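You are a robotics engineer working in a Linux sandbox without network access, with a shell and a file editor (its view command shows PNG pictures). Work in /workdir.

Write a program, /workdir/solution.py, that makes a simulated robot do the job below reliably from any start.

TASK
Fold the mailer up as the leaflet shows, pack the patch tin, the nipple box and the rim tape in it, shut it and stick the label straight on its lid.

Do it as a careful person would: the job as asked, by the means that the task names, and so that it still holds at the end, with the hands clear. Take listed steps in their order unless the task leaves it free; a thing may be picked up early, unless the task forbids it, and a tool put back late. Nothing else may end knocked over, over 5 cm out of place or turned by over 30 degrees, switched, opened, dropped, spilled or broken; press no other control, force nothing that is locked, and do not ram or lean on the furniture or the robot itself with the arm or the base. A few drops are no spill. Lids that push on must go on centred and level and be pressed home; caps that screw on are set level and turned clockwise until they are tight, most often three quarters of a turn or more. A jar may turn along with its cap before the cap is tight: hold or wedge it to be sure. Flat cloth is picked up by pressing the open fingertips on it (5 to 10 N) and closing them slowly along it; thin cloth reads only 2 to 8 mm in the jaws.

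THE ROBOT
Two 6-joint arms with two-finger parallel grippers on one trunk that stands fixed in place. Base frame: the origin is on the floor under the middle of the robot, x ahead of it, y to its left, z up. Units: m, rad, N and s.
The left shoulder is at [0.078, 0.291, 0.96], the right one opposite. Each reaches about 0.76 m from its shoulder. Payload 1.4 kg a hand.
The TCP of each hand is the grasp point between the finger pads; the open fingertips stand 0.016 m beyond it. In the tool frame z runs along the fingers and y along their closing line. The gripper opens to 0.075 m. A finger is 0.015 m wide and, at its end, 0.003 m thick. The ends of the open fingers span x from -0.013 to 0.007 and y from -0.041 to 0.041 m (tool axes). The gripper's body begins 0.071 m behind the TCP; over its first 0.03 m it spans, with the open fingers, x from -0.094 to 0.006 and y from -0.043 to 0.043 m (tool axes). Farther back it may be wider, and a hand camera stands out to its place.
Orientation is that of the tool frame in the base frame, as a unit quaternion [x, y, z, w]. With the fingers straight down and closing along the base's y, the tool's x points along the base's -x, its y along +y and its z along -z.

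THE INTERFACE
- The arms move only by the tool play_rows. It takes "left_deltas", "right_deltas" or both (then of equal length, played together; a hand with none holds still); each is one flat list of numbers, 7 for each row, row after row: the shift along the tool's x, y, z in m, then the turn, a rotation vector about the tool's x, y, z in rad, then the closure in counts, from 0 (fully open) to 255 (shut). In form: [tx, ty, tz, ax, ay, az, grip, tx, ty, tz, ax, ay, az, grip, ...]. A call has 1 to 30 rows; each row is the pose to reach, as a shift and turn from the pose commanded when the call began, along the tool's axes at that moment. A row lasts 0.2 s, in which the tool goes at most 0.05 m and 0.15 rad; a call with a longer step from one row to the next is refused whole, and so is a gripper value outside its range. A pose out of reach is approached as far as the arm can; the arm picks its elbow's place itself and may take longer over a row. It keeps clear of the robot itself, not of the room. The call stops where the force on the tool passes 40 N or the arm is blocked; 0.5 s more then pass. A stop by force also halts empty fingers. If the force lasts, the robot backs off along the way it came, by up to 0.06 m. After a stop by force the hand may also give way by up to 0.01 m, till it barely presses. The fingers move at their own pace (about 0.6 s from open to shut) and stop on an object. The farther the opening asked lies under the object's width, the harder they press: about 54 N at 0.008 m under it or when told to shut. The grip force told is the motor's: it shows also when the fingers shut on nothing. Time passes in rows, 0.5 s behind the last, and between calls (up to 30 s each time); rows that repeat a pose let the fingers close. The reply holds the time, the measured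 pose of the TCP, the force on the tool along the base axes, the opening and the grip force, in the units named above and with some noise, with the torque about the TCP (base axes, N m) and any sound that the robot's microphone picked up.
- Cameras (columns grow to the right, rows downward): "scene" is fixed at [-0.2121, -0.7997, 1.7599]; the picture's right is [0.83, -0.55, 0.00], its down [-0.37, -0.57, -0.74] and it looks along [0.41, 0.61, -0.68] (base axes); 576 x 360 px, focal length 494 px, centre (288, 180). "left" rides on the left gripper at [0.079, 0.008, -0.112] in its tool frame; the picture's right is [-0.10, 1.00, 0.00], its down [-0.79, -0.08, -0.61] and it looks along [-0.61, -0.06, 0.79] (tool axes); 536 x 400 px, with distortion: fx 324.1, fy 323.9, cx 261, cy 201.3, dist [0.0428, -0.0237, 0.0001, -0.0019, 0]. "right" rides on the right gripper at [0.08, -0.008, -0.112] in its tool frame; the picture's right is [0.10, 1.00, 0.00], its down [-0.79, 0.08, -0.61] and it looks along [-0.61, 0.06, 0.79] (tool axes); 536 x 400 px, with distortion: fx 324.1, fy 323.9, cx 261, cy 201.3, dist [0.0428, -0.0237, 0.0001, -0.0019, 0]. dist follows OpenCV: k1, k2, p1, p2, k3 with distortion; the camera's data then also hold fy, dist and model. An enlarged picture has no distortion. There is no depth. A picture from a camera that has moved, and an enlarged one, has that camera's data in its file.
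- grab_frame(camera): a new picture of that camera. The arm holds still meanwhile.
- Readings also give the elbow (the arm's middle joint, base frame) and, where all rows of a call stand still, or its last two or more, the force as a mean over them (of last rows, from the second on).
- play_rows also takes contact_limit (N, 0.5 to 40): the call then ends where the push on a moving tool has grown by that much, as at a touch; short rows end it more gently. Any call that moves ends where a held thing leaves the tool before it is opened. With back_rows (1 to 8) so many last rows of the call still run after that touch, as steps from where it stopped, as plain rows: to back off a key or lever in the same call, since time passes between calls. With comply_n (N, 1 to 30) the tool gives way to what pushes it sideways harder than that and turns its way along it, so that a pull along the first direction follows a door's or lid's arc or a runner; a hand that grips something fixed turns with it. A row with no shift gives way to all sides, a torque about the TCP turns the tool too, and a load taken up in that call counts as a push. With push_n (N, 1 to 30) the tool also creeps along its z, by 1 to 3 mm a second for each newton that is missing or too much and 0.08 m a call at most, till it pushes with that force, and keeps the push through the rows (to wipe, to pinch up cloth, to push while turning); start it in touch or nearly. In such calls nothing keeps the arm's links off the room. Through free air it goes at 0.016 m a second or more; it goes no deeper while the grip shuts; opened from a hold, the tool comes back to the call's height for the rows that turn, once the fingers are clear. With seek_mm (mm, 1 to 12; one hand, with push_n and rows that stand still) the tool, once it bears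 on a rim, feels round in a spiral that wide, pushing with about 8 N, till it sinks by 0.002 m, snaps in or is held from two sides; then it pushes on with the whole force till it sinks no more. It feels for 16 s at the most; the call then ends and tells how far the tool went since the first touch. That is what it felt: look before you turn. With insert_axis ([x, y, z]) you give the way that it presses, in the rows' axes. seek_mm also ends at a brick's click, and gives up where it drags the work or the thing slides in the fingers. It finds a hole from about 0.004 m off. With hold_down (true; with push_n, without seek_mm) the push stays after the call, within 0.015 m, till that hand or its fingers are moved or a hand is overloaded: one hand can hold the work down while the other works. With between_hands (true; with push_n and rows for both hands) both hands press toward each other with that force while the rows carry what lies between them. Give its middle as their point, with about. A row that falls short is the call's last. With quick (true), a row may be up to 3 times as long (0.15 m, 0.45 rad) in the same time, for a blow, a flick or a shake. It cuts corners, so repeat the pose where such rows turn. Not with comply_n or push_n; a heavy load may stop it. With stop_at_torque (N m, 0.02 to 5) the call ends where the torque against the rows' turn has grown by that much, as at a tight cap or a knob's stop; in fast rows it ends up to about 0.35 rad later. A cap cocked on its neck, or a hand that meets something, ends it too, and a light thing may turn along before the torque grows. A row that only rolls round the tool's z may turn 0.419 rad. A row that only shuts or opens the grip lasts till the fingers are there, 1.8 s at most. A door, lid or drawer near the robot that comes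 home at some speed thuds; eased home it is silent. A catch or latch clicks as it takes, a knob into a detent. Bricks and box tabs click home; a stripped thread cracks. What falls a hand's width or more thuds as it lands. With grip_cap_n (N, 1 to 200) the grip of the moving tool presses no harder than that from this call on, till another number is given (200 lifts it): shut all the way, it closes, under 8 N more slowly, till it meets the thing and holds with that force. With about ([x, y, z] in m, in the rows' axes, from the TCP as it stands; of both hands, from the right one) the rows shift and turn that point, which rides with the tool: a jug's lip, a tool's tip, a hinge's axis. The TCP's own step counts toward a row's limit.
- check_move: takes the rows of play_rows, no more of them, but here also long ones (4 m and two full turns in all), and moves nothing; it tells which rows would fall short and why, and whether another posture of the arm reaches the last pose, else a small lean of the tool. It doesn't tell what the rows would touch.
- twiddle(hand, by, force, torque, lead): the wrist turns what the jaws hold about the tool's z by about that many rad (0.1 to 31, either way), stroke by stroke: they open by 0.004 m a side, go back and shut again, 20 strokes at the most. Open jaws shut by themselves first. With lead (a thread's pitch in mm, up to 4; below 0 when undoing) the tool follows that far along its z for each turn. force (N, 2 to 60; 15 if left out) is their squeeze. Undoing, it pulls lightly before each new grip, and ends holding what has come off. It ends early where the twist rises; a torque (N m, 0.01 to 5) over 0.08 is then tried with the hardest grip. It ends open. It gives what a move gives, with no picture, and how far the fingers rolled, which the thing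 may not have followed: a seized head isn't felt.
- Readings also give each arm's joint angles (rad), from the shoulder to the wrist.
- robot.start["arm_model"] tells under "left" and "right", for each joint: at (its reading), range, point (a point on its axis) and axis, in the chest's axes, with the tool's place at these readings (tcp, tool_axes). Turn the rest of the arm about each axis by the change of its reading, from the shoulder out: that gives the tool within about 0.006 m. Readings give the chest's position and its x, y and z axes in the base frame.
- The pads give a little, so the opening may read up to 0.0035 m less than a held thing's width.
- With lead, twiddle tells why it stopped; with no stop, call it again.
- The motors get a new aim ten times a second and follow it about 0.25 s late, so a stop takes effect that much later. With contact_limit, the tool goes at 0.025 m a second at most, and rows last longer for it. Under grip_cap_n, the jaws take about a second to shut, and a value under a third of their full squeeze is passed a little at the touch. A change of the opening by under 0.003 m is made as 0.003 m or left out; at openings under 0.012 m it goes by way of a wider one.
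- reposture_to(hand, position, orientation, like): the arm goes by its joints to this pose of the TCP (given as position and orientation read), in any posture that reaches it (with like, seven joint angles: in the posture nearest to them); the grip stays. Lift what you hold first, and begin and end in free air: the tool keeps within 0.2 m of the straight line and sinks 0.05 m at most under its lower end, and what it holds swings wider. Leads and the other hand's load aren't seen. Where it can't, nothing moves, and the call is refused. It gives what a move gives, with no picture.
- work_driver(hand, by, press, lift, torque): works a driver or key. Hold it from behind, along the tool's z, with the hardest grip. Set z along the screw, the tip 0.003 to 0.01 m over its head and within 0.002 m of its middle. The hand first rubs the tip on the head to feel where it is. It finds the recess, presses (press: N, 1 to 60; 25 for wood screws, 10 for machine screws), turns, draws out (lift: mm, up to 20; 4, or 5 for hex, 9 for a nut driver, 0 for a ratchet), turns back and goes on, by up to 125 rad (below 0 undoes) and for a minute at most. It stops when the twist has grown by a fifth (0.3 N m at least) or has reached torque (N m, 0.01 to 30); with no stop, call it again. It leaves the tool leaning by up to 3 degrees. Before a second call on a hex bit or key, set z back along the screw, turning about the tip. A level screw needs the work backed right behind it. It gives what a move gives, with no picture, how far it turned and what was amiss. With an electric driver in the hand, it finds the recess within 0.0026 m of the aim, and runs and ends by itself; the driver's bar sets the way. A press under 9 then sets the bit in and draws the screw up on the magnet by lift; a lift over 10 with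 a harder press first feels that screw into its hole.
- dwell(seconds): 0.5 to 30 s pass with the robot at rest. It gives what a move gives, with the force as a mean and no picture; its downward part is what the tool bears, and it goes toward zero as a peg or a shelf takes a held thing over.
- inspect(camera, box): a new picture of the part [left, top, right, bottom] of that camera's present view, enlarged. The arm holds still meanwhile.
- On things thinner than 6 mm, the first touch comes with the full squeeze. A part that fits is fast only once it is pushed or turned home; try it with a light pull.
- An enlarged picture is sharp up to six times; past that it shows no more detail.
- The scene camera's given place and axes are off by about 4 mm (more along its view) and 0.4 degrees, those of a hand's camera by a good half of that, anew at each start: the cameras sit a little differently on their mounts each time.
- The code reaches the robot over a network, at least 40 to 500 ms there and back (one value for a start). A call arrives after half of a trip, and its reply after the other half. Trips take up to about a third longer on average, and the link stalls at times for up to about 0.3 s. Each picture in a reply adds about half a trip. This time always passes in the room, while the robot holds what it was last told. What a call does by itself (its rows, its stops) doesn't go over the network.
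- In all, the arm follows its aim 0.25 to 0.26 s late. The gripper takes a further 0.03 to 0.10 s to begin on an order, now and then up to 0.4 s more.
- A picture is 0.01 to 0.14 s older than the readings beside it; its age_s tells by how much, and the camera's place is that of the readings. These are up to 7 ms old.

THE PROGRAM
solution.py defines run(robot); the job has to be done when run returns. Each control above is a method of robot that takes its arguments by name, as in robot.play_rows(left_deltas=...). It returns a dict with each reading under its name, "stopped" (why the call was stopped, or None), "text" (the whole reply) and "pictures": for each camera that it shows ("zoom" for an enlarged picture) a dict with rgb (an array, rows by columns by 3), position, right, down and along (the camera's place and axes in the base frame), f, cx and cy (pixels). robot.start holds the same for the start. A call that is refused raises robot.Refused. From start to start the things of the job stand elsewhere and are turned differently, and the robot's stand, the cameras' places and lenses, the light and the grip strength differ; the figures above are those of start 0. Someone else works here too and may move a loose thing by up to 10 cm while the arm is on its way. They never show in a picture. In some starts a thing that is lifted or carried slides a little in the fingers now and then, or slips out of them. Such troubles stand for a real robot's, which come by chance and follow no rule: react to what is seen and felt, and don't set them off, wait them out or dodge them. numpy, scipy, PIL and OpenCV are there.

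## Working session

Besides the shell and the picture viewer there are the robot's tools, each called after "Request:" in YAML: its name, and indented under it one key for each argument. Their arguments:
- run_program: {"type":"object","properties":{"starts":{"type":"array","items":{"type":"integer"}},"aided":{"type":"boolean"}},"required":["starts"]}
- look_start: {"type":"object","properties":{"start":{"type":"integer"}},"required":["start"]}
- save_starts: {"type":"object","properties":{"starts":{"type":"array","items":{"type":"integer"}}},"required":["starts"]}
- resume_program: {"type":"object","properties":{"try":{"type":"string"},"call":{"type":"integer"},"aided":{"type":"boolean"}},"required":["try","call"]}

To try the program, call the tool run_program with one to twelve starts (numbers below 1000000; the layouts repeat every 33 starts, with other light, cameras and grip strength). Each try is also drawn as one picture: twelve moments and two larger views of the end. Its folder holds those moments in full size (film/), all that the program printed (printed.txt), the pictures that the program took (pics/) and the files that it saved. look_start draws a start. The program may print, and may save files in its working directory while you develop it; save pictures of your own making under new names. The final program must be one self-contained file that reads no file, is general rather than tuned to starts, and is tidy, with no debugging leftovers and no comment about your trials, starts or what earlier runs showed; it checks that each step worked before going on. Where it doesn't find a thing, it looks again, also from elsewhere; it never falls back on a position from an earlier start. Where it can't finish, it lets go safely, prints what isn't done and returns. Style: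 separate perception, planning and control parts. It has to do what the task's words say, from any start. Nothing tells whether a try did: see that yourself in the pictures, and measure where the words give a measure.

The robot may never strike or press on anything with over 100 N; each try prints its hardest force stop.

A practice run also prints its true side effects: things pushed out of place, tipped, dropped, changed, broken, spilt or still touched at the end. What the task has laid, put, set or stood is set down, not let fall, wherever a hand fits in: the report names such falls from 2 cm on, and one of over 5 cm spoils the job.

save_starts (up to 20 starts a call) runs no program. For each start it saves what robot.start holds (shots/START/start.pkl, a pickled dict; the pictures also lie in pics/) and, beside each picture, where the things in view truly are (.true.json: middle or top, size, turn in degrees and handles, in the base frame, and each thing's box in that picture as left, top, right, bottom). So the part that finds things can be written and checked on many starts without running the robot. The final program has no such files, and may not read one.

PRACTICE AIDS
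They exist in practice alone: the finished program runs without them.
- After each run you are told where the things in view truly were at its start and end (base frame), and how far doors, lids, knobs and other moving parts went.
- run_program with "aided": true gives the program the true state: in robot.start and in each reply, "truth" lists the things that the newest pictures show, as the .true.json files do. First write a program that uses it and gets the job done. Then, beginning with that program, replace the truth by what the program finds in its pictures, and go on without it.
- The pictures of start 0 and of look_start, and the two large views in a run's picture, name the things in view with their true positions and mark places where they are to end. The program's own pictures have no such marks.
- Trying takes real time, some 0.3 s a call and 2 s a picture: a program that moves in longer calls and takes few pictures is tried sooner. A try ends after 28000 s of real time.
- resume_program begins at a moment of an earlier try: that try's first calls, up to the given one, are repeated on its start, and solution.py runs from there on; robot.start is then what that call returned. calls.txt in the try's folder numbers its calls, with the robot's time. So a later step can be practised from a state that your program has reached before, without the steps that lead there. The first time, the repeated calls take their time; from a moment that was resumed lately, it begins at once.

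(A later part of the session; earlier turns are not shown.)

```bash
cd /workdir && sed -n 290,541p p/i_strokes.py
```

```text
                              ("down", shift(z=0.05) @ nudge @ down, width.max()), ("down", shift(z=0.004) @ nudge @ down, width.max()),
                              ("set", down, width.max() + 0.005), ("out", rise @ down, width.max() + 0.005)):
        strokes.add(stage, T, opening, mailer)
    return strokes


def labellings(mailer, label, side, way, across, deep, tilt, roll, laid_tilt, laid_roll, flip):
    """The jaws take a corner of the label that stands out over the feeder's lip, coming from its front turned by `way` to
    its side, and peel it off across its width. They lay it on the lid, far edge first, and keep the corner raised."""
    back = vec(side * sind(way), -cosd(way), 0)
    R = axes(-back, np.where(flip < 0, -1, 1)[..., None] * np.cross(back, EZ))
    grip, goal = pose(vec(side * (THIRD[0] - across), deep - THIRD[1], 0) - R @ TIP, R), label_place(mailer)
    depth = np.minimum(across / sind(way).clip(0.01), deep / cosd(way).clip(0.01))
    strokes = Strokes([None], 0.6 * (0.014 - depth).clip(0) + 0.00005 * (tilt + roll) + 0.0001 * (laid_tilt + laid_roll))
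    T = label @ bent_corner(side, roll, tilt) @ grip
    under = place(inv(label) @ T, TIP)[:, 2] - 0.02 * cosd(tilt) * cosd(roll)
    strokes.cost = strokes.cost + (under + 0.004).clip(0)
    strokes.add("in", pose(0.03 * back @ label[:3, :3].T) @ T, 0.04, mailer)
    for opening in (0.04, 0.02, 0.0):
        strokes.add("take", T, opening, mailer)
    for share, rise in ((0.5, 0.001), (1, 0.003), (1, 0.04), (1, 0.08)):
        strokes.add("peel", shift(z=rise) @ label @ bent_corner(side, roll + share * (32 - roll).clip(0), tilt) @ grip, 0.0, mailer)
    for rows, rise in ((2, 0.05), (2, 0.012), (2, 0), (1, 0), (0, 0)):
        corner = bent_corner(side, laid_roll, laid_tilt)
        far = rows * vec(-side * THIRD[0], THIRD[1], 0)
        T = shift(z=rise) @ goal @ pose(far - place(pose(R=corner[:, :3, :3]), far)) @ corner @ grip
        strokes.add("above" if rise else "lay", T, 0.0, mailer)
    strokes.add("open", T, 0.008, mailer)
    strokes.add("out", T @ shift(z=-0.035), 0.008, mailer)
    return strokes


def taps(mailer, spots, way, opening, slant, flip):
    """Both fingertips come down on the label on the lid, either side of each of these spots on it."""
    strokes = Strokes(["lid", "flap", "front", "back"] + [(part, side) for part in ("wing", "top", "inner", "outer") for side in SIDES], np.abs(slant) * 0.0002)
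    for x, y in spots:
        T = label_place(mailer) @ shift(x, y) @ turn(EZ, way) @ turn(EX, 90) @ prod(0, 0, 90, 0, 0, slant, flip)
        strokes.add("in", shift(z=0.02) @ T, opening, mailer)
        strokes.add("down", T, opening, mailer)
    return strokes


def grips(mailer, wall, shapes, z, slant, flip):
    """The jaws take the front wall or a finished side wall from above and keep it through the shapes."""
    single = wall == "front"
    touched = [wall] if single else [(part, wall[1]) for part in ("outer", "top", "inner", "front ear", "back ear")]
    strokes = Strokes(touched, np.abs(slant) * 0.0001 + ((np.abs(z) < 0.028) if single else (np.abs(z) > 0.04)))
    grip = shift(y=0 if single else PANELS["top", 1].length / 2) @ clasp(0.048, z, slant, flip)
    strokes.add("in", mailer.frame(wall) @ shift(0.04) @ grip, 0.036, mailer)
    strokes.add("over", mailer.frame(wall) @ grip, 0.036, mailer)
    for shape in shapes:
        strokes.add("there", shape.frame(wall) @ grip, 0.01, shape)
    strokes.add("out", shape.frame(wall) @ shift(0.04) @ grip, 0.036, shape)
    return strokes


def presses(shapes, x, y, way, slant, flip, opening=0.07):
    """Both open fingertips come down on card that lies flat, either side of (x, y), and stay on it through the shapes."""
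    lying = [name for name in PANELS if all(abs(shape[crease]) < 3 for shape in shapes for crease in lineage(name))]
    spot = shift(x, y, CARD / 2) @ turn(EZ, way)
    soles = apply(spot, grid((-0.045, -0.033, 0.033, 0.045), (-0.012, 0.012), [0]).T)
    borne = np.any([inside(PANELS[name].shape, apply(inv(PANELS[name].flat), soles)[..., [0, 2]]) for name in lying], 0).all(1)
    local = spot @ turn(EX, 90) @ prod(0, 0, 90, 0, 0, slant, flip)
    strokes = Strokes(["base"], ~borne + 0.03 * np.hypot(x, y) + np.abs(slant) * 0.0002)
    strokes.add("in", shift(z=0.04) @ shapes[0].T @ local, opening, shapes[0])
    for shape in shapes:
        strokes.add("down", shape.T @ local, opening, shape)
    return strokes


def holds(shapes, line, x, y, *rest):
    """Presses that keep the mailer in place; the nearer to the line of a push (a point and a way), the better."""
    strokes = presses(shapes, x, y, *rest)
    if line:
        strokes.cost = strokes.cost + 0.1 * np.abs(np.cross(vec(x, y, 0) - line[0], line[1])[:, 2])
    return strokes


class Slide:
    """Plans how the mailer slides over the table between the things. A place is (x, y, heading)."""

    def __init__(self, mailer, space):
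        self.things = cKDTree(space.fixed())
        self.shape = thinned(mailer.bent({}, np.eye(4)).points(), 0.02)
        self.start, self.height = np.r_[mailer.T[:2, 3], heading(mailer.T)], mailer.T[2, 3]
        self.nearest = space.front + (0.045 if mailer["front"] > 60 else 0.06)

    def poses(self, places):
        return shift(places[..., 0], places[..., 1], self.height) @ turn(EZ, places[..., 2])

    def lack(self, places, points, wanted=0.02):
        """How much clearance points in the mailer's frame lack at each place."""
        return (wanted - self.things.query(apply(self.poses(places), points), distance_upper_bound=wanted)[0].min(-1, initial=1)).clip(0)

    def places(self, wish, hands):
        """Free places, those nearest to the wish first; `hands` are the points that the hands will pass at the wished one."""
        places = wish + grid(np.arange(-3, 8) * 0.015, np.arange(-9, 10) * 0.02, np.arange(-7, 8) * 4).T
        places, hands = places[places[:, 0] > self.nearest], apply(inv(self.poses(wish)), hands[hands[:, 2] < self.height + 0.13])
        cost = (((places - wish) / [0.02, 0.04, 8]) ** 2).sum(1) + (self.lack(places, self.shape) / 0.006) ** 4
        return places[np.argsort(cost + (self.lack(places, hands) / 0.004) ** 2)]

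    def way(self, goal):
        """Poses from the start to the goal."""
        vias = (self.start + goal) / 2 + grid(np.arange(-3, 4) * 0.02, np.arange(-4, 5) * 0.02, np.arange(-2, 3) * 12).T
        ways = np.concatenate([np.linspace(self.start, vias, 6, False, axis=1), np.linspace(vias, goal, 7, axis=1)], 1)
        length = norm(np.diff(ways, axis=1) * [1, 1, 0.004]).sum(1)
        return self.poses(ways[np.argmin(length + 1000 * (self.lack(ways, self.shape) ** 2).mean(1) + (vias[:, 0] < self.nearest))])


def first(results):
    return next((result for result in results if result), None)


FLIP = (-1, 1)
BACK_EARS, FRONT_EARS = ([(name, -side) for side in SIDES] for name in ("back ear", "front ear"))


class Planner:
    """Finds a stroke for each piece of work on a given mailer; None where there is none."""

    def __init__(self, space, arms):
        self.space, self.arms, self.need = space, arms, 0.004

    def own(self, name):
        """The arm on a side panel's side, or both for a panel in the middle."""
        return self.arms if isinstance(name, str) else [arm for arm in self.arms if arm.sign == -name[1]]

    def alone(self, makers, bounds, arms=None, other=None):
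        found = [search(self.space, arm, make, bounds, other) for make in makers for arm in arms or self.arms]
        return max((stroke for stroke in found if stroke.room > self.need), key=lambda stroke: stroke.worth, default=None)

    def with_hold(self, makers, bounds, arms, pushes=False):
        """A stroke, and in its `hold` a press by the other hand that keeps the mailer in place meanwhile."""
        found = []
        for stroke in filter(None, (self.alone(makers, bounds, [arm]) for arm in arms)):
            tips = place(inv(stroke.shapes[0].T) @ stroke.poses, TIP)
            line = (tips[2], unit((tips[2] - tips[1]) * [1, 1, 0])) if pushes else None
            stroke.hold = self.alone([partial(holds, stroke.shapes[::3], line)], [(-0.19, 0.19), (-0.06, 0.12), (0, 180), (-45, 45), FLIP],
                                     [arm for arm in self.arms if arm is not stroke.arm], stroke.swept())
            found += [stroke] if stroke.hold else []
        return max(found, key=lambda stroke: stroke.worth + stroke.hold.worth, default=None)

    def shove(self, mailer, way):
        return self.alone([partial(presses, [mailer.bent({}, T) for T in way])], [(-0.04, 0.04), (-0.015, 0.015), (0, 180), (-45, 45), FLIP])

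    def pinch(self, mailer, name):
        half = 0.065 if name == "front" else 0.008 if kind(name) == "inner" else 0.012
        return first(self.alone([partial(pinches, mailer, name, lift)], [(-half, half), (-most, most), FLIP], self.own(name))
                     for most, lift in ((10, 55), (10, 45), (20, 45)))

    def front_sweep(self, mailer):
        return self.with_hold([partial(sweeps, course(mailer, {"front": 149}), "front", [0.054] * 3)],
                              [(-0.06, 0.06), (-25, 25), (-35, 0), (-180, 180), (0, 0), (-10, 25), (0, 0)], self.arms, True)

    def leads(self, mailer, name, ways):
        """Each way is an angle ahead and the changes there and back."""
        makers = []
        for ahead, there, back in ways:
            shapes = course(mailer.bent({name: mailer[name] + ahead}), *there)
            makers.append(partial(turnings, mailer, name, ahead, shapes, course(shapes[-1], *back)))
        return self.alone(makers, [(0, 1), (-100, 100), FLIP], self.own(name))

    def carry(self, mailer, way):
        """Slides the mailer along by its front wall."""
        shapes = [mailer.bent({"front": 90}, T) for T in way]
        return self.alone([partial(turnings, mailer, "front", 0, shapes, shapes[-1:])], [(0, 1), (-45, 45), FLIP])

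    def back_lift(self, mailer, ear):
        """Leads the back wall up by its ear."""
        return first(self.leads(mailer, ear, [(20, [{"back": top, ear: last}], [{"back": 0.55 * top - 3}]) for last in (35, 55)])
                     for top in (92, 80, 70, 60) if 0.5 * top > mailer["back"] + 7)

    def back_fold(self, mailer, ear):
        """Leads the back wall on, far past upright; its ear is bent straight so that it passes over the side panel."""
        there = [{"back": 95, ear: 5}, {"back": 146, ear: -20}]
        return self.leads(mailer, ear, [(ahead, there, [{"back": 84, ear: 0}]) for ahead in (-min(20, mailer[ear]), 0)])

    def front_start(self, mailer):
        """The pinch of the front wall, if the sweep can follow it."""
        return self.front_sweep(mailer.bent({"front": 25})) and self.pinch(mailer, "front")

    def back_start(self, mailer):
        """The pinch of a back ear by which the back wall can then be raised and folded."""
        return first(self.back_fold(mailer.bent({"back": 45, ear: 31}), ear) and self.back_lift(mailer.bent({ear: 21}), ear)
                     and self.pinch(mailer, ear) for ear in BACK_EARS)

    def ear_sweep(self, mailer, ear):
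        low = min(PANELS[ear].low, PANELS[ear].high, key=lambda z: place(mailer.frame(ear), z * EZ)[2])
        shapes, side = course(mailer, {ear: 65}, {ear: 145, PANELS[ear].parent: 89}), ear[1]
        return self.with_hold([partial(sweeps, shapes, ear, (0.04, 0.036, 0.042), foot=low + np.sign(low) * 0.0035)],
                              [(0, 0), sorted((0, 50 * side)), (-45, 30), (-180, 180), sorted((-45 * side, 20 * side)), (-50, 30), (-90, 90)],
                              self.own(ear))

    def roll(self, mailer, side):
        """The roll of a side wall. The other hand holds the finished wall; or else the wall that leans out more, upright."""
        ear, wall = ("back ear", -side), ("outer", -side) if mailer["inner", -side] > 80 else "front"
        by_ear = wall == "front" and mailer["back"] < min(84, mailer["front"])
        upright = mailer.bent({"back": 92} if by_ear else {wall: 90})
        shapes = [upright, tipped(upright, side), upright.bent(rolled(side, 90, 180))]
        make, bounds = ((partial(turnings, mailer, ear, 0, shapes, shapes[-1:]), [(0, 1), (-130, 130), FLIP]) if by_ear else
                        (partial(grips, mailer, wall, shapes), [(-0.07, 0.07), (-45, 45), FLIP]))
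        return self.paired(partial(self.alone, [partial(rolls, upright, side)], [(-0.03, 0.03), (-40, 40), FLIP], self.own(("outer", side))),
                           partial(self.alone, [make], bounds, self.own(ear)))

    @staticmethod
    def paired(work, hold):
        """A stroke and its hold, each found with the other in mind."""
        found = []
        for holding in (hold(), None):
            stroke = work(holding and holding.swept("there"))
            if stroke:
                stroke.hold = hold(stroke.swept())
                found += [stroke] if stroke.hold else []
        return max(found, key=lambda stroke: stroke.worth + stroke.hold.worth, default=None)

    def braced(self, mailer, work, arm):
        """The stroke that `work` finds for an arm, while the other hand holds the finished box by a wall."""
        helper, = (other for other in self.arms if other is not arm)
        walls = [partial(grips, mailer, wall, [mailer.bent({wall: 90})]) for wall in ("front", ("outer", -helper.sign))]
        return self.paired(partial(work, [arm]), partial(self.alone, walls, [(-0.07, 0.07), (-50, 50), FLIP], [helper]))

    def wing_fold(self, mailer, wing):
        shapes = course(mailer, {wing: 96})
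        make = partial(turnings, mailer, wing, 0, shapes, course(shapes[-1], {wing: 52}))
        return self.braced(mailer, partial(self.alone, [make], [(0, 1), (-100, 100), FLIP]), *self.own(wing))

    def crimp(self, mailer, wing, angle):
        work = partial(self.alone, [partial(crimps, mailer, wing, angle)], [(-0.015, 0.015), (-60, 60), FLIP])
        return self.braced(mailer, work, *self.own(wing))

    def flap_fold(self, mailer):
        """The lid is leaned back meanwhile, so that the wrist can follow."""
        shapes = course(mailer, {"flap": 106, "lid": -20})
        make = partial(turnings, mailer, "flap", 0, shapes, course(shapes[-1], {"flap": 58, "lid": 0}))
        return first(self.braced(mailer, partial(self.alone, [make], [(0, 1), (-75, 75), FLIP]), arm) for arm in self.arms)

    def tuck(self, mailer):
        return self.alone([partial(tucks, mailer)], [(-0.03, 0.03), (-35, 35), FLIP])

    def move_spare(self, mailer, spare, goal, spins):
        return self.alone([partial(carries, mailer, spare, goal, spins)], [(0, 360), (-0.008, 0.008) if not spare.round else (0, 0), (0, 55), (-12, 12), (-13, 13)])

    def pack(self, mailer, spare):
        """The lid gives way easily, so the hand may graze it."""
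        return self.move_spare(mailer.bent({"lid": mailer["lid"] - 7}), spare, mailer.T @ spare.slot, (spare.spin, spare.spin + 180))

    def labelling(self, mailer, label, sides=SIDES):
        return self.alone([partial(labellings, mailer, label, side) for side in sides],
                          [(0, 90), (0.011, 0.02), (0.006, 0.016), (0, 50), (0, 40), (0, 55), (0, 40), FLIP])

    def taps(self, mailer, spots, way, opening, arms=None, other=None):
        return self.alone([partial(taps, mailer, spots, way, opening)], [(-50, 50), FLIP], arms, other)
```

```bash
cd /workdir && cat p/k_fold.py p/l_steps.py dev.py truth.py
```

```text
class Hands(Bench):
    """The ways to move and bend the card."""

    def planned(self, plan, wish=(0.34, 0.03, -90)):
        """What the plan gives for the mailer where it lies, or else after it was moved to a better place."""
        for _ in range(4):
            stroke = plan(self.planner, self.mailer)
            if stroke:
                return stroke
            self.relocate(plan, np.array(wish))
        raise Trouble("the hands find no room for the work")

    def relocate(self, plan, wish):
        """Slides the mailer to a place near the wished one where the plan has room to spare."""
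        mailer, planner, slide = self.mailer, self.planner, Slide(self.mailer, self.space)
        how, work = (planner.carry, partial(self.lead, linger=0)) if mailer["front"] > 60 else (planner.shove, self.shove)
        model = plan(Planner(Space(self.space.table), planner.arms), mailer.bent({}, slide.poses(wish)))
        places = slide.places(wish, np.vstack([np.zeros((0, 3))] + [stroke.swept() for stroke in (model, model and model.hold) if stroke]))
        for need, count in ((0.009, 25), (0.006, 60), (0.004, 120)):
            planner.need = need
            stroke = first(plan(planner, mailer.bent({}, slide.poses(goal))) and how(mailer, slide.way(goal)) for goal in places[:count])
            planner.need = 0.004
            if stroke:
                return work(stroke)
        raise Trouble("there is no place on the table where the hands reach the work")

    def shove(self, stroke):
        """Presses on the flat card and drags it along."""
        rig, arm, down = self.rig, stroke.arm, stroke["down"]
        tell("shove", stroke)
        drag = 6 * unit(np.gradient(place(down, TIP), axis=0) * [1, 1, 0]) * np.linspace(0.5, 1, len(down))[:, None]
        self.reach(stroke)
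        rig.move(arm, down[0], arm.pushing(down[0], -8 * EZ), speed=0.04)
        rig.move(arm, arm.pushing(down, drag - 8 * EZ), speed=0.06, spin=0.3)
        self.mailer = stroke.shapes[-1]
        rig.move(arm, arm.at, shift(z=0.05) @ down[-1])
        self.look()

    def reach(self, stroke):
        """Takes the hand to where the stroke begins; an idle hand that is in its way goes to rest first."""
        arm, T = stroke.arm, stroke.poses
        if self.holder is None and self.space.arm_margin(arm, arm.solve(T), T, max(stroke.openings), self.others(arm)).min() < 0.03:
            self.rest(self.rig.other(arm))
        self.go(arm, T[0], stroke.openings[0])

    @contextlib.contextmanager
    def held(self, hold, force=12):
        """One hand presses the mailer on the table while the other works."""
        rig, arm, T = self.rig, hold.arm, hold["down"][0]
        tell("hold", hold)
        self.reach(hold)
        rig.move(arm, T, arm.pushing(T, -force * EZ), speed=0.04)
        self.holder = arm
        try:
            yield
        finally:
            self.holder = None
            rig.move(arm, T, hold["in"])

    def pinch(self, stroke):
        """Raises a lying panel: it is squeezed between its edge and its crease, and the hand rolls over."""
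        rig, arm, roll, span = self.rig, stroke.arm, stroke["roll"], stroke.opening("in")
        tell("pinch", stroke)
        pivot = min(span / 2 * EY, -span / 2 * EY, key=lambda side: place(roll[-1], side)[2])
        pressed = arm.pushing(roll, -11 * EZ, TIP + pivot * np.r_[0.5, np.ones(len(roll) - 1)][:, None])
        self.reach(stroke)
        rig.move(arm, shift(z=0.004) @ stroke["down"][0], speed=0.05)
        rig.trim(arm, shift(z=0.004) @ stroke["down"][0])
        rig.move(arm, arm.pushing(stroke["down"], -4 * EZ), pressed[0], speed=0.03)
        rig.grip(arm, 0, grip_cap_n=8)
        rig.move(arm, pressed[1:], spin=0.4)
        state(self, arm, "rolled")
        rig.wait(2)
        rig.move(arm, roll[-1])
        rig.grip(arm, span)
        rig.move(arm, shift(z=0.04) @ arm.aim)
        self.mailer = self.mailer.bent({stroke.panel: sprung(stroke.shapes[-1][stroke.panel])})
        self.look(stroke.panel)

    def sweep(self, stroke, force=5, linger=6):
        """Pushes a panel over with the shut fingers while the other hand holds the mailer."""
        rig, arm, there = self.rig, stroke.arm, stroke["there"]
        tell("sweep", stroke)
        push = np.array([shape.frame(stroke.panel)[:3, 1] for shape in stroke.shapes_in("there")])
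        with self.held(stroke.hold):
            self.reach(stroke)
            rig.trim(arm, stroke["in"][0], 0.002)
            rig.move(arm, stroke["under"], there[0], speed=0.04)
            rig.move(arm, arm.pushing(there, push * force * np.linspace(0.2, 1, len(there))[:, None]), speed=0.06)
            state(self, arm, "swept"); shot(self, "swept")
            rig.wait(linger)
            rig.move(arm, stroke["back"])
            rig.move(arm, arm.aim @ shift(z=-0.03))
        self.mailer = self.mailer.bent({stroke.panel: sprung(stroke.shapes_in("there")[-1][stroke.panel])})
        self.look(stroke.panel)

    def lead(self, stroke, linger=6):
        """Takes a panel by its faces, leads it along the stroke and lets it go."""
        rig, arm = self.rig, stroke.arm
        tell("lead", stroke)
        with self.gripped(stroke.hold) if stroke.hold else contextlib.nullcontext():
            self.reach(stroke)
            rig.trim(arm, stroke["in"][0], 0.002)
            rig.move(arm, stroke["over"], speed=0.04)
            rig.move(arm, stroke["there"][0], opening=0, grip_cap_n=30, speed=0.03)
            rig.move(arm, stroke["there"], speed=0.07, spin=0.5)
            rig.trim(arm, stroke["there"][-1], 0.003)
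            state(self, arm, "led"); shot(self, "led")
            if linger:
                rig.wait(linger)
                rig.move(arm, stroke["back"], speed=0.1)
            rig.grip(arm, stroke.opening("open"))
            rig.move(arm, stroke["out"])
        self.mailer = stroke.shapes[-1]
        self.look(*lineage(stroke.panel))

    @contextlib.contextmanager
    def gripped(self, hold):
        """One hand holds the mailer by a wall while the other works."""
        rig, arm = self.rig, hold.arm
        tell("grip", hold)
        self.reach(hold)
        rig.trim(arm, hold["in"][0], 0.002)
        rig.move(arm, hold["over"], speed=0.04)
        rig.trim(arm, hold["over"][0])
        rig.grip(arm, 0, grip_cap_n=30)
        rig.move(arm, hold["there"][0], speed=0.03, spin=0.3)
        self.holder = arm
        try:
            yield
        finally:
            self.holder = None
            rig.move(arm, hold["there"][-1])
            rig.grip(arm, hold.opening("out"))
            rig.move(arm, hold["out"])

    def follow(self, stroke, *stages, exact=False):
        """Goes through stages in which the jaws' opening changes from station to station."""
        rig, arm, allowance = self.rig, stroke.arm, np.eye(4)
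        for name, T, opening in zip(stroke.stages, stroke.poses, stroke.openings):
            if name in stages:
                rows = rig.rows(arm, allowance @ T, 0.06)
                rig.play({arm: rows}, {arm: np.linspace(arm.opening, opening, len(rows) + 1)[1:]}, grip_cap_n=25)
                if exact:
                    allowance = rig.trim(arm, T, 0.002)
                if VERBOSE: state(self, arm, name); shot(self, name, (0, 0, 90), 0.26)

    def roll(self, stroke):
        """Raises a side wall, rolls its top and inner wall over the ears and works the tabs into their slots."""
        rig, arm, hold, side = self.rig, stroke.arm, stroke.hold, stroke.panel[1]
        tell("roll", stroke)
        (upright, raised, _), home = hold["there"], stroke["home"][0]
        foot = pose(place(home, TIP), self.mailer.T[:3, :3])
        with self.gripped(hold):
            if stroke.shapes[0].T[2, 3] > self.mailer.T[2, 3] + MM:
                rig.move(hold.arm, raised, speed=0.03, spin=0.2)
            self.reach(stroke)
            rig.trim(arm, stroke["in"][0], 0.002)
            if "under" in stroke.stages:
                rig.move(arm, stroke["under"], stroke["lift"], speed=0.04)
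            rig.move(hold.arm, hold.arm.pushing(upright, -5 * EZ), speed=0.03, spin=0.2)
            self.follow(stroke, "over")
            state(self, arm); shot(self, "before")
            rig.sounds = []
            rig.move(arm, home, speed=0.02, opening=0, grip_cap_n=50)
            for lean in (-6, 6, -9, 8, -11):
                state(self, arm, "lean"); shot(self, "lean")
                if len(rig.sounds) < 2:
                    rig.move(arm, foot @ turn(EY, side * lean) @ inv(foot) @ home, spin=0.2)
                else: break
            rig.move(arm, home, spin=0.2)
            rig.grip(arm, stroke.opening("out"))
            rig.move(arm, stroke["out"])
        self.mailer = stroke.shapes[-1] if rig.sounds else self.mailer.bent(rolled(side, 62, 96))
        self.look(*lineage(stroke.panel))

    def crimp(self, stroke):
        """Folds a wing far over, onto the lid, so that it springs back to square."""
        rig, arm = self.rig, stroke.arm
        tell("crimp", stroke)
        with self.gripped(stroke.hold):
            self.reach(stroke)
            rig.trim(arm, stroke["in"][0], 0.002)
            self.follow(stroke, "over")
            rig.wait(3)
            rig.grip(arm, stroke.opening("out"))
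            rig.move(arm, stroke["out"], speed=0.06)
        self.mailer = stroke.shapes[-1]
        self.look(stroke.panel)

    def tuck(self, stroke):
        """Brings the lid down with its flap behind the front wall."""
        rig, arm = self.rig, stroke.arm
        tell("tuck", stroke)
        self.reach(stroke)
        rig.trim(arm, stroke["in"][0], 0.002)
        self.follow(stroke, "over", "pinch", "shut", exact=True)
        for force in (4, 8, 14):
            rig.move(arm, arm.pushing(stroke["shut"][-1], -force * EZ), speed=0.02)
            state(self, arm, "press"); shot(self, "press", (0, 0, 90), 0.26)
        rig.wait(3)
        rig.move(arm, stroke["shut"][-1], stroke["out"])
        self.mailer = stroke.shapes[-1]
        self.look("lid", "flap")

    def transfer(self, stroke, spare):
        """Takes a spare up and sets it down."""
        rig, arm, pick, down = self.rig, stroke.arm, stroke["pick"][0], stroke["set"][0]
        tell("transfer", stroke)
        self.reach(stroke)
        rig.trim(arm, stroke["in"][0], 0.002)
        rig.move(arm, shift(z=0.004) @ pick, speed=0.04)
        rig.trim(arm, pick)
        rig.grip(arm, 0, grip_cap_n=14)
        state(self, arm, "picked"); shot(self, "picked", arm=arm)
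        load = apply(inv(pick), spare.points())
        del self.space.things[spare.name]
        rig.move(arm, stroke["lift"])
        arm.load = load
        self.go(arm, stroke["above"][0])
        arm.load = None
        rig.move(arm, stroke["down"][0])
        offset = rig.trim(arm, stroke["down"][0])
        state(self, arm, "above"); shot(self, "above", arm=arm)
        rig.move(arm, offset @ stroke["down"][1:], speed=0.05)
        offset = rig.trim(arm, shift(z=0.004) @ down)
        rig.move(arm, offset @ shift(z=-0.001) @ down, speed=0.02)
        state(self, arm, "set"); shot(self, "set")
        rig.grip(arm, arm.width + 0.009)
        rig.move(arm, offset @ stroke["out"], speed=0.06)


class Folder(Hands):
    """Folds the mailer up, step by step as the leaflet shows."""

    def until(self, what, done, work, tries=3):
        for _ in range(tries):
            if done():
                return
            work()
        if not done():
            raise Trouble(what)

    def raise_front(self):
        wish = (0.38, 0.02, -90)
        self.until("the front wall does not come off the table", lambda: self.mailer["front"] > 13,
                   lambda: self.pinch(self.planned(Planner.front_start, wish)))
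        self.until("the front wall does not stay up", lambda: self.mailer["front"] > 70,
                   lambda: self.sweep(self.planned(Planner.front_sweep, wish)))

    def raise_back(self):
        wish = (0.33, 0.03, -90)

        def ear():
            return max(BACK_EARS, key=lambda name: self.mailer[name])

        self.until("no back ear comes off the table", lambda: self.mailer[ear()] > 13 or self.mailer["back"] > 20,
                   lambda: self.pinch(self.planned(Planner.back_start, wish)))
        self.until("the back wall does not rise", lambda: self.mailer["back"] > 36,
                   lambda: self.lead(self.planned(partial(Planner.back_lift, ear=ear()), wish)), 4)
        self.until("the back wall does not stay up", lambda: self.mailer["back"] > 70,
                   lambda: self.lead(self.planned(partial(Planner.back_fold, ear=ear()), wish)))

    def turn_ears_in(self):
        for ear in BACK_EARS + FRONT_EARS:
            self.until("an ear does not stay in", lambda: self.mailer[ear] > 62,
                       lambda: self.sweep(self.planned(partial(Planner.ear_sweep, ear=ear), (0.37, 0.02, -90)), 1, 2))

    def roll_sides(self):
        for side in SIDES:
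            self.until("a side wall does not click home", lambda: self.mailer["inner", side] > 80,
                       lambda: self.roll(self.planned(partial(Planner.roll, side=side), (0.38, 0.02 * side, -90))))

import pickle, time
np.set_printoptions(precision=1, suppress=True, linewidth=200)
exec(open('/workdir/truth.py').read())
class Spy:
    def __init__(self, robot):
        self._r = robot; self.start = robot.start; self.Refused = robot.Refused; self.n = 0; self.truth = {}; self.last = []; self.t = 0
        self._note(robot.start)
    def _note(self, r):
        if r.get("pictures") and r.get("truth") is not None:
            self.last = r["truth"]
            for t in self.last: self.truth[t["name"]] = t
        self.t = r.get("time", self.t)
    def __getattr__(self, name):
        def call(**kw):
            r = getattr(self._r, name)(**kw); self.n += 1; self._note(r)
            if r.get("stopped") and name != "check_move": print(f"  [{self.n}] stopped:", r["stopped"])
            if name in ("play_rows", "reposture_to", "dwell"):
                for l in r["text"].split("\n"):
                    if not l.startswith(("left_", "right_", "time:", "chest ", "left joints allow", "right joints allow", "stopped", "stops so far")): print(f"  [{self.n}] TEXT", l[:300])
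            return r
        return call
def freeze(o, seen=None):
    seen = {} if seen is None else seen
    if id(o) in seen: return ("@", id(o))
    if isinstance(o, Spy) or type(o).__name__ == "Dummy": return ("robot",)
    if type(o).__name__ in globals() and hasattr(o, "__dict__") and not isinstance(o, type):
        seen[id(o)] = o
        return ("obj", id(o), type(o).__name__, freeze(o.__dict__, seen))
    if isinstance(o, dict): return ("dict", [(freeze(k, seen), freeze(v, seen)) for k, v in o.items()])
    if isinstance(o, (list, tuple)): return (type(o).__name__, [freeze(v, seen) for v in o])
    return ("val", o)
def thaw(f, robot, seen=None):
    seen = {} if seen is None else seen
    k = f[0]
    if k == "@": return seen[f[1]]
    if k == "robot": return robot
    if k == "val": return f[1]
    if k == "obj":
        cls = globals()["Job" if f[2] in ("Bench",) and "Job" in globals() else f[2]]
        o = seen[f[1]] = cls.__new__(cls); o.__dict__.update(thaw(f[3], robot, seen)); return o
    if k == "dict": return {thaw(a, robot, seen): thaw(b, robot, seen) for a, b in f[1]}
    return (list if k == "list" else tuple)(thaw(v, robot, seen) for v in f[1])
def save(b, name):
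    pickle.dump((b.rig.robot.n, freeze(b)), open(name + ".pkl", "wb")); print("SAVED", name, "after call", b.rig.robot.n, "t=%.0f" % b.rig.robot.t)
def restore(robot, path):
    n, f = pickle.load(open(path if path[0] == "/" else "/workdir/runs/" + path, "rb")); robot.n = n
    return thaw(f, robot)
NSHOT = [0]
def shot(b, label, at=None, w=0.2, arm=None):
    """Picture for me; returns the true mailer."""
    NSHOT[0] += 1
    at = place(b.mailer.T, np.array([0, 0, 0.04]) if at is None else np.array(at) * MM)
    v = b.eyes.hand(arm) if arm else b.eyes.scene(at[None], w * 0.62)
    cv2.imwrite(f"s{NSHOT[0]:02d}_{label}.png", v.rgb[:, :, ::-1])
    t = true_mailer(b.rig.robot.last, b.mailer)
    listed = {crease_of(x["name"]) for x in b.rig.robot.last if "now" in x}
    print(f"  [{b.rig.robot.n}] {label}: true", " ".join(f"{tag(c)}={t[c]:.0f}" for c in CREASES if c in listed and abs(t[c]) > 2), show(t, 999))
    return t
def state(b, arm, label="", point=TIP):
    Mi = inv(b.mailer.T); tip = lambda T: place(Mi @ T, point) * 1e3
    print(f"  [{b.rig.robot.n}] {label} {arm.side[0]} tip", tip(arm.at), "aim-at", tip(arm.aim) - tip(arm.at), "F", Mi[:3, :3] @ arm.force, "w %.1f sq %.0f" % (arm.width * 1e3, arm.squeeze))
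def pack_view(v):
    d = dict(v.__dict__); d.pop("tan"); d["rgb"] = cv2.imencode(".png", v.rgb)[1]; d["hidden"] = cv2.imencode(".png", v.hidden)[1]; return d
def unpack_view(d):
    v = View.__new__(View); v.__dict__.update(d); v.rgb = cv2.imdecode(d["rgb"], 1); v.hidden = cv2.imdecode(d["hidden"], 0)
    v.tan = cv2.GaussianBlur(v.rgb[..., 0].astype(np.float32) - v.rgb[..., 2], (0, 0), 0.7); return v
class Job(Folder):
    def look(self, *worked):
        spy, guess = self.rig.robot, self.mailer; spy.truth = {}
        super().look(*worked); NSHOT[0] += 1
        cv2.imwrite(f"s{NSHOT[0]:02d}_look.png", self.views[0].rgb[:, :, ::-1])
        true = {crease_of(x["name"]): x["now"] for x in spy.truth.values() if "now" in x and x["name"].startswith("mailer")}
        pickle.dump(([pack_view(v) for v in self.views], guess.__dict__, self.mailer.__dict__, true, worked), open(f"s{NSHOT[0]:02d}_look.look", "wb"))
        wrong = {c: v for c, v in true.items() if abs(v - self.mailer[c]) > 4}
        print(f"[{spy.n}] t={spy.t:.0f} s{NSHOT[0]}:", show(self.mailer, 3), "%.2f" % self.track.share(PANELS), "WRONG " + " ".join(f"{tag(c)}={v:.0f}" for c, v in wrong.items()) if wrong else "")
        if AID: self.mailer = self.mailer.bent({**{c: guess[c] for c in CREASES if c not in worked or abs(guess[c] - self.mailer[c]) > 15}, **true})
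        self.views = self.track = None
AID = True; VERBOSE = False
def begin(robot):
    b = Job(Spy(robot)); b.survey(); b.debug = None
    tr = b.rig.robot.start["truth"]; P = [t for t in tr if t["name"] == "mailer"][0]["centre"]
    b.start_no = min(range(33), key=lambda n: norm(np.subtract([t for t in layout(n) if t["name"] == "mailer"][0]["centre"], P)))
    b.space.things = true_points(layout(b.start_no)); print("layout", b.start_no, "misfit %.2f" % b.misfit)
    return b
def auto(robot, name):
    """The newest saved state of this name for the start that the robot is in."""
    import glob
    robot = Spy(robot); eye = np.array(robot.start["pictures"]["zoom"]["position"])
    for p in sorted(glob.glob(f"/workdir/runs/*/{name}.pkl"), reverse=True):
        b = restore(robot, p)
        if norm(b.eyes.wide.T[:3, 3] - eye) < 1e-3:
            b.start_no = int(p.split("start")[1].split("/")[0]); print("from", p)
            b.planner, b.holder = Planner(b.space, b.rig.arms), None
            for a in b.rig.arms: a.trail = []; a.load = None
            b.rig.sounds = []
            if not hasattr(b.space, "front"): b.space.front = getattr(b, "front", None) or b.mailer.points()[:, 0].min()
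            return b
def layout(n):
    import json
    out = {}
    for c in ("scene", "left", "right"):
        d = json.load(open(f"/workdir/shots/{n % 33}/pics/000_{c}.true.json"))
        for t in (d if isinstance(d, list) else d["things"]): out[t["name"]] = t
    return list(out.values())
def keep(b, name):
    b.eyes.scene(b.mailer.points()); save(b, name)
def desc(s): return '%s %s %s room %.0f' % (s.arm.side, tag(s.panel), [round(v, 3) if abs(v) < 1 else round(v) for v in s.x.tolist()], s.room * 1e3)
def tell(what, s): print(what, desc(s), show(s.shapes[s.stages.index("back") if "back" in s.stages else -1]) if what in ("shove", "lead") else "")
import builtins, traceback
def print(*a, **k):
    with open("log.txt", "a") as f: builtins.print(*a, **k, file=f)
def guarded(f):
    def run(robot):
        t0 = time.time()
        try: f(robot)
        except Exception as e: print(traceback.format_exc()[-900:]); builtins.print("FAILED", repr(e))
        builtins.print("real %.0f s, cpu %.0f s" % (time.time() - t0, time.process_time()))
    return run

def items(b):
    for n in ("rim tape", "nipple box", "patch tin"):
        t = b.rig.robot.truth.get(n)
        if t: print("   ", n, place(inv(b.mailer.T), t["centre"]) * 1e3, "yaw %.0f" % wrap(t["yaw"] - heading(b.mailer.T), 180), "tilt", t["tilt"])
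BOX = {"front": 89, "back": 90, **{(k, s): v for s in SIDES for k, v in (("front ear", 90), ("back ear", 90), ("outer", 90), ("top", 80), ("inner", 100))}}
FLAT={'mailer':{'centre':(0,0)},'front wall':{'centre':(0,-92.9),'pivot':(0,-56.5)},'back wall':{'centre':(0,92.9),'pivot':(0,56.5)},'lid':{'centre':(0,183.8),'pivot':(0,129.2)}}
for sd_,sg in (('left',-1),('right',1)):
    for n_,d_ in {'front ear':{'centre':(110.1,-91.7),'pivot':(84.8,-93.8)},'back ear':{'centre':(110.1,91.7),'pivot':(84.8,93.8)},'outer wall':{'centre':(125.05,0),'pivot':(88.3,0)},'wall top':{'centre':(164.7,0),'pivot':(161.3,0)},'inner wall':{'centre':(204.15,0),'pivot':(168,0)}}.items():
        FLAT[sd_+' '+n_]={k:(sg*v[0],v[1]) for k,v in d_.items()}
def crease_of(name):
    n=name.replace('mailer ',''); side={'left':-1,'right':1}.get(n.split()[0])
    if side: n=n.split(' ',1)[1]
    n={'front wall':'front','back wall':'back','outer wall':'outer','wall top':'top','inner wall':'inner','lid wing':'wing','tuck flap':'flap','lid flap':'flap'}.get(n,n)
    return (n,side) if side else n
def true_mailer(truth, last=None):
    """Mailer from a truth list (angles not listed are kept from `last`)."""
    ang=dict(last.angles) if last else dict.fromkeys(CREASES,0.0)
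    for t in truth:
        if 'now' in t and t['name'].startswith('mailer'): ang[crease_of(t['name'])]=t['now']
    fr=Mailer(np.eye(4),ang).frames(); A,B=[],[]
    for t in truth:
        n=t['name'].replace('mailer ','')
        for k,v in FLAT.get(n,{}).items():
            c='base' if n=='mailer' else crease_of(t['name'])
            if k in t and (k=='pivot' or all(abs(ang[x])<3 for x in lineage(c))):
                A.append(place(fr[c]@inv(PANELS[c].flat),vec(*v,0)*MM)[:2]); B.append(t[k][:2])
    if len(A)<3:
        t=[t for t in truth if t['name']=='mailer']
        return Mailer(shift(*t[0]['centre'][:2],0.7315)@turn(EZ,t[0]['yaw']) if t else last.T,ang)
    A,B=np.array(A),np.array(B); a,b=A-A.mean(0),B-B.mean(0)
    th=np.degrees(np.arctan2((a[:,0]*b[:,1]-a[:,1]*b[:,0]).sum(),(a*b).sum())); R=turn(EZ,th)
    return Mailer(shift(*(B.mean(0)-R[:2,:2]@A.mean(0)),0.7315)@R,ang)
def tag(name): return str(name) if not isinstance(name,tuple) else ''.join(w[0] for w in name[0].split())+'_LR'[(name[1]>0)+1]
def show(m, least=0.6):
    return f"at {m.T[0,3]*1e3:.1f},{m.T[1,3]*1e3:.1f},{heading(m.T)+90:.1f} "+" ".join(f"{tag(k)}={v:.0f}" for k,v in m.angles.items() if abs(v)>least)
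def draw(view, m, T=None, scale=1):
    im=cv2.resize(view.rgb[:,:,::-1],None,fx=scale,fy=scale,interpolation=cv2.INTER_CUBIC); e=Edges(m,view,view.T if T is None else T)
    h=cv2.resize(view.hidden,None,fx=scale,fy=scale,interpolation=cv2.INTER_NEAREST)>0; im[h]=(im[h]*0.7+[70,0,0]).astype(np.uint8)
    miss,w=e.match(view,np.maximum(1.5*e.scale,1.5))
    for p,ww,c in zip(e.pixels,w,e.cut): cv2.circle(im,tuple(((p+.5)*scale*4-2).astype(int)),4,(0,0,255) if ww==0 else (0,255,0) if c else (255,255,0),-1,cv2.LINE_AA,2)
    return im
def true_things(truth):
    """Poses (on the table) of tray and feeder from a truth list."""
    d={t['name']:t for t in truth}; out={}
    P=np.array([d[n]['centre'][:2] for n in ('patch tin','nipple box','rim tape')]); ax=np.linalg.svd(P-P.mean(0))[2][0]
    out['tray']=shift(*P.mean(0),0.73)@turn(EZ,np.degrees(np.arctan2(ax[1],ax[0])))
    if 'label' in d: out['feeder']=shift(*d['label']['centre'][:2],0.73)@turn(EZ,d['label']['yaw'])@shift(0,0.037,0)
    return out
def true_points(truth):
    t=true_things(truth); out={'tray':block_points(t['tray'],(0.24,0.12,0.02))}
    if 'feeder' in t: out['feeder']=np.vstack([block_points(t['feeder'],(0.12,0.118,0.075)),block_points(t['feeder']@shift(0,-0.037,0.074),(0.1,0.092,0.001))])
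    return out

def true_spares(truth):
    d={t['name']:t for t in truth}; out=spares()
    for sp in out: t=d[sp.name]; sp.T=shift(*t['centre'][:2],t['foot_top_z'][0])@turn(EZ,t['yaw'])
    return out
def tray_rim(truth):
    return apply(true_things(truth)['tray'],vec(*rim_points(np.array([(1,1),(-1,1),(-1,-1),(1,-1)])*[0.12,0.06],0.01)[0].T,0.012))
def true_label(truth):
    t=[t for t in truth if t['name']=='label'][0]; return shift(*t['centre'])@turn(EZ,t['yaw'])
```

```bash
cd /workdir && cat x/lab.py; echo ------; cat x/m6.py; echo -----; cat x/k1.py x/k2.py x/g1.py x/h6.py; echo ----; cat t_h.py off.py t_c.py
```

```text
HANG = 0.024
SHEET = pose(R=np.array([[0, 0, -1], [-1, 0, 0], [0, 1, 0.0]]))
def peels(mailer, lip, tilt, z, slant, flip, depth=0.014):
    """The jaws take the label's free end, which they bend up by the tilt, and peel it off the feeder's lip."""
    grip = clasp(HANG - depth + 0.004 * np.abs(sind(slant)), z, slant, flip)
    C, strokes = lip @ SHEET, Strokes([None], 0.0002 * tilt + 0.0001 * np.abs(slant) + 0.2 * np.abs(z))
    T = C @ shift(HANG) @ turn(EZ, tilt) @ shift(-HANG, depth * np.tan(np.radians(tilt)) / 2) @ grip
    strokes.add("in", T @ shift(z=-0.035), 0.036, mailer)
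    strokes.add("over", T, 0.036, mailer)
    T = C @ turn(EZ, tilt) @ grip
    strokes.add("there", T, 0.0, mailer)
    strokes.add("up", shift(z=0.08) @ T, 0.0, mailer)
    return strokes
def true_lip(truth):
    t = [t for t in truth if t["name"] == "label"][0]
    return shift(*t["centre"]) @ turn(EZ, t["yaw"]) @ shift(0, -0.022, 0)
def feeder_points(lip):
    return block_points(lip @ shift(0, 0.059, -0.075), (0.12, 0.118, 0.075), 0.01)
def steep(mailer, lip, top, tilt, z, slant, flip, depth=0.016):
    grip = clasp(HANG - depth + 0.004 * np.abs(sind(slant)), z, slant, flip)
    C, strokes = lip @ SHEET, Strokes([None], 0.0001 * tilt + 0.0001 * np.abs(slant) + 0.2 * np.abs(z))
    T = C @ shift(HANG) @ turn(EZ, tilt) @ shift(-HANG, depth * np.tan(np.radians(tilt)) / 2) @ grip
    strokes.add("in", T @ shift(z=-0.035), 0.036, mailer)
    strokes.add("over", T, 0.036, mailer)
    for share in np.linspace(0, 1, 7):
        T = C @ shift(-0.003) @ turn(EZ, tilt + share * (top - tilt)) @ shift(0.003) @ grip
        strokes.add("there", T, 0.0, mailer)
    strokes.add("up", shift(z=0.06) @ T, 0.0, mailer)
    return strokes
def lshot(b, label, P, arm=None, w=0.09):
    NSHOT[0] += 1
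    v = b.eyes.hand(arm) if arm else b.eyes.scene(P[None], w)
    cv2.imwrite(f"s{NSHOT[0]:02d}_{label}.png", v.rgb[:, :, ::-1])
    t = [t for t in b.rig.robot.last if t["name"] == "label"]
    if not arm: print("  ", label, [(t["centre"], t["yaw"], t["tilt"], t["foot_top_z"]) for t in t])
    return t[0] if t else None
def pokes(mailer, P, lean, toward, roll):
    R = leaning(lean, toward, roll); T = pose(P - R @ TIP, R); strokes = Strokes([None], 0.0001 * lean)
    strokes.add("in", shift(z=0.03) @ T, 0.0, mailer); strokes.add("down", shift(z=0.008) @ T, 0.0, mailer)
    return strokes
def sideways(mailer, lip, side, tilt, slant, flip, depth=0.022, top=60):
    C = lip @ shift(side * 0.0167, -0.0165, 0) @ turn(EZ, 90 * side) @ SHEET
    grip, strokes = clasp(0.0333 - depth, 0 * tilt, slant, flip), Strokes([None], 0.0003 * tilt + 0.0001 * np.abs(slant))
    T = C @ turn(EZ, tilt) @ grip
    strokes.add("in", T @ shift(z=-0.045), 0.036, mailer)
    strokes.add("over", T, 0.036, mailer)
    for share in np.linspace(0, 1, 7):
        strokes.add("there", C @ turn(EZ, tilt + share * (top - tilt)) @ grip, 0.0, mailer)
    return strokes
------
exec(open('/workdir/x/lab.py').read())
@guarded
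def run(robot):
    b = auto(robot, "cal"); rig = b.rig; L, R = rig.arms
    lip = true_lip(layout(b.start_no)); b.space.things["feeder"] = feeder_points(lip); P = lip[:3, 3]; b.planner.need = 0.001
    s = b.planner.alone([partial(sideways, b.mailer, lip, 1)], [(0, 20), (0, 12), FLIP], [R]); print(desc(s))
    A, B = s.arm, rig.other(s.arm)
    b.rest(B); b.reach(s); b.mailer = Mailer(lip)
    way = lambda x, y, z: pose(place(pose(R=lip[:3, :3]), np.array([x, y, z]) * MM))
    def both(name): state(b, A, name); print("    torque", A.torque if hasattr(A, "torque") else ""); lshot(b, name, place(A.at, TIP), A, 0.05); return lshot(b, name, place(A.at, TIP))
    rig.trim(A, s["in"][0], 0.001)
    rig.move(A, s["over"], speed=0.03); off = rig.trim(A, s["over"][0]); both("there")
    rig.grip(A, 0, grip_cap_n=30); rig.grip(A, 0, grip_cap_n=200); rig.wait(1); both("shut")
    save(b, "gripped")
    for k, T in enumerate(s["there"][1:]):
        rig.move(A, way(0, 0, 4 + 2 * k) @ off @ T, speed=0.015, spin=0.2); both("roll%d" % k)
    for k in (10, 25, 45, 70):
        rig.move(A, way(-0.5 * k, 0, 14 + k) @ off @ T, speed=0.015, spin=0.2); t = both("up%d" % k)
        if A.force[2] < -12: break
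    save(b, "peeled")
-----

@guarded
def run(robot):
    global VERBOSE
    b = auto(robot, "roll2"); b.mailer.angles.update(BOX)
    SP = true_spares(layout(15)); b.space.things["tray"] = tray_rim(layout(15))
    for sp in SP:
        b.space.things.pop(sp.name, None)
        b.space.things.update({o.name: o.points() for o in SP[SP.index(sp) + 1:]})
        s = b.planned(partial(Planner.pack, spare=sp), (0.36, -0.03, -90)); b.space.things[sp.name] = sp.points()
        b.transfer(s, sp); b.look(); b.mailer.angles.update(BOX); items(b)
    keep(b, "packed")
    b.lead(b.planned(Planner.flap_fold, (0.385, -0.11, -90)), 3); b.mailer.angles.update(BOX); keep(b, "flap")
    VERBOSE = True
    for side in SIDES:
        b.crimp(b.planned(partial(Planner.crimp, wing=("wing", side), angle=160), (0.38, 0, -90))); b.mailer.angles.update(BOX)
    keep(b, "wings")
    b.tuck(b.planned(Planner.tuck, (0.38, 0, -90))); keep(b, "tucked")

@guarded
def run(robot):
    global VERBOSE
    b = auto(robot, "packed"); b.mailer.angles.update(BOX); wish = (0.385, -0.11, -90)
    for side in SIDES:
        wing = ("wing", side); VERBOSE = False
        b.lead(b.planned(partial(Planner.wing_fold, wing=wing), wish), 1); b.mailer.angles.update(BOX)
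        VERBOSE = True
        b.crimp(b.planned(partial(Planner.crimp, wing=wing, angle=160), wish)); b.mailer.angles.update(BOX)
    keep(b, "wings")
    b.lead(b.planned(Planner.flap_fold, wish), 3); b.mailer.angles.update(BOX); keep(b, "flap")
    b.tuck(b.planned(Planner.tuck, (0.38, 0, -90))); keep(b, "tucked")

@guarded
def run(robot):
    b = begin(robot); b.look(); keep(b, "cal")
    b.raise_front(); keep(b, "front")
    b.raise_back(); keep(b, "walls")
    b.turn_ears_in(); keep(b, "ears")

@guarded
def run(robot):
    b = auto(robot, "roll1"); b.mailer.angles.update({"front": 88, "back": 88, ("front ear", 1): 90, ("back ear", 1): 90}); b.look()
    b.roll_sides(); b.look(); keep(b, "roll2")
----
exec(open('/workdir/t_c.py').read())
SHUT={**BOX,'lid':90,'flap':90,('wing',1):90,('wing',-1):90}
import sys
for n in range(33):
  lab=true_label(layout(n)); b.space.things={'feeder':feeder_points(lab)}; print(n, lab[:2,3], '%.0f'%(heading(lab)+90))
  m=M(0.38,-0.11,0,SHUT)
  for side in SIDES: say(PL.labelling,m,lab,[side])
import glob, pickle, sys, time, json
for f in sorted(glob.glob("/workdir/p/[a-y]_*.py")): exec(open(f).read())
np.set_printoptions(precision=3, suppress=True, linewidth=200)
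class Dummy:
    def __init__(s, n=3): s.start = pickle.load(open(f'/workdir/shots/{n}/start.pkl', 'rb')); s.n = 0
exec(open('/workdir/dev.py').read()); del print; np.set_printoptions(precision=3)
import tools
def pic(p): return View(tools.load(p))
def truth_of(n):
    out={}
    for c in ('scene','left','right'):
        d=json.load(open(f'/workdir/shots/{n}/pics/000_{c}.true.json'))
        for t in (d if isinstance(d,list) else d['things']): out[t['name']]=t
    return list(out.values())
exec(open('/workdir/off.py').read())
b=restore(Dummy(),'028_start3/placed.pkl'); L,R=b.rig.arms; b.space.things={}
for a in (L,R): a.aim_q=a.solve(pose([0.22,0.42*a.sign,0.99],axes(-EZ,-EX)))
def M(x,y,yaw,ang={}): return Mailer(shift(x,y,0.7315)@turn(EZ,yaw-90.)).bent(ang)
POSES=[(0.36,0,0),(0.38,0,0),(0.33,0.05,-12),(0.36,0.09,3),(0.37,0.05,6),(0.35,0.04,-9)]
def why(options,arms=None,top=2):
    for arm in arms or (L,R):
        res=[]
        for st in options:
            tot=np.ones(len(st.stations[0][1])); parts=[]
            for stage,T,op,sh in st.stations:
                q=arm.solve(T); card=sh.parted(st.touched)[1]; card=card[card[:,2]>0.735]
                p=np.stack([arm.linkage.room(q)*0.12,b.space.own_margin(arm,q,T,op),b.space.arm_margin(arm,q,T,op,card),b.space.arm_margin(arm,q,T,op,sh.parted(st.touched)[0],False)]); parts.append(p)
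            parts=np.array(parts); tot=parts.min((0,1))
            for i in np.argsort(-tot)[:top]: res.append((tot[i],st,i,parts[:,:,i]))
        for t,st,i,p in sorted(res,key=lambda r:-r[0])[:top]:
            k,j=np.unravel_index(p.argmin(),p.shape); q=arm.solve(st.stations[k][1][i]); lim=np.minimum(q-arm.linkage.limits[:,0],arm.linkage.limits[:,1]-q); lim[2]=min(lim[2],(q[2]-.25)/2); lim[4]-=.15
            print('    ',arm.side,tag(st.touched[0]),(np.array([g[i] for g in st.grips])).round() if hasattr(st,'grips') else i,'%.0f'%(t*1e3),['joint%d'%lim.argmin(),'table/stand','card','touched'][j],'at',st.stations[k][0],show(st.stations[k][3])[12:], '| mins',(p.min(0)*1e3).round())
b.planner=PL=Planner(b.space,b.rig.arms); b.space.front=0.2
def say(f,*a):
    t0=time.time(); s=f(*a)
    print('  ',desc(s) if s else 'none','| '+desc(s.hold) if s and s.hold else '','%.1fs'%(time.time()-t0)); return s
def near(st,i,arm):
    for stage,T,op,sh in st.stations:
        best=(9,)
        for n in PANELS:
            if n in st.touched: continue
            P=sh.parted([n])[0]; P=P[P[:,2]>0.735]
            if not len(P): continue
            l=apply(inv(T[i]),P); d=np.minimum(body_distance(l,op),finger_distance(l,op)); k=d.argmin()
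            if d[k]<best[0]: best=(d[k],tag(n),(l[k]*1e3).round(),(place(inv(sh.T),P[k])*1e3).round())
        print(stage,'%.0f'%(best[0]*1e3),best[1:],'tip',(place(inv(sh.T)@T[i],TIP)*1e3).round())
def why(make,bounds,arm,other=None):
    s=search(b.space,arm,make,bounds,other); explain(s,other); return s
def explain(s,other=None):
    arm=s.arm; rows=[]
    for stage,T,op,sh in zip(s.stages,s.poses,s.openings,s.shapes):
        q=arm.solve(T); lim=np.minimum(q-arm.linkage.limits[:,0],arm.linkage.limits[:,1]-q); lim[2]=min(lim[2],(q[2]-.25)/2); lim[4]-=.15
        c=[(arm.linkage.room(q)*0.12-1e-6,'joint%d'%lim.argmin()),(b.space.own_margin(arm,q,T,op),'own')]
        for n in PANELS:
            P=sh.parted([n])[0]; t=n in s.strokes.touched; P=P if t else P[P[:,2]>0.735]
            if len(P): c.append((b.space.arm_margin(arm,q,T,op,P,not t),tag(n)))
        for n,P in b.space.things.items(): c.append((b.space.arm_margin(arm,q,T,op,P),n))
        if other is not None: c.append((b.space.arm_margin(arm,q,T,op,other)-0.018,'other'))
        c.sort(); rows+=[(v,f'{n}@{stage}{len(rows)//2}') for v,n in c[:2]]
    seen={}
    for v,n in sorted(rows): seen.setdefault(n.split('@')[0],f'{n} {v*1e3:.0f}')
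    print('   ',desc(s),'cost %.3f'%np.broadcast_to(s.strokes.cost,len(s.strokes.stations[0][1]))[s.index],list(seen.values())[:4])
```

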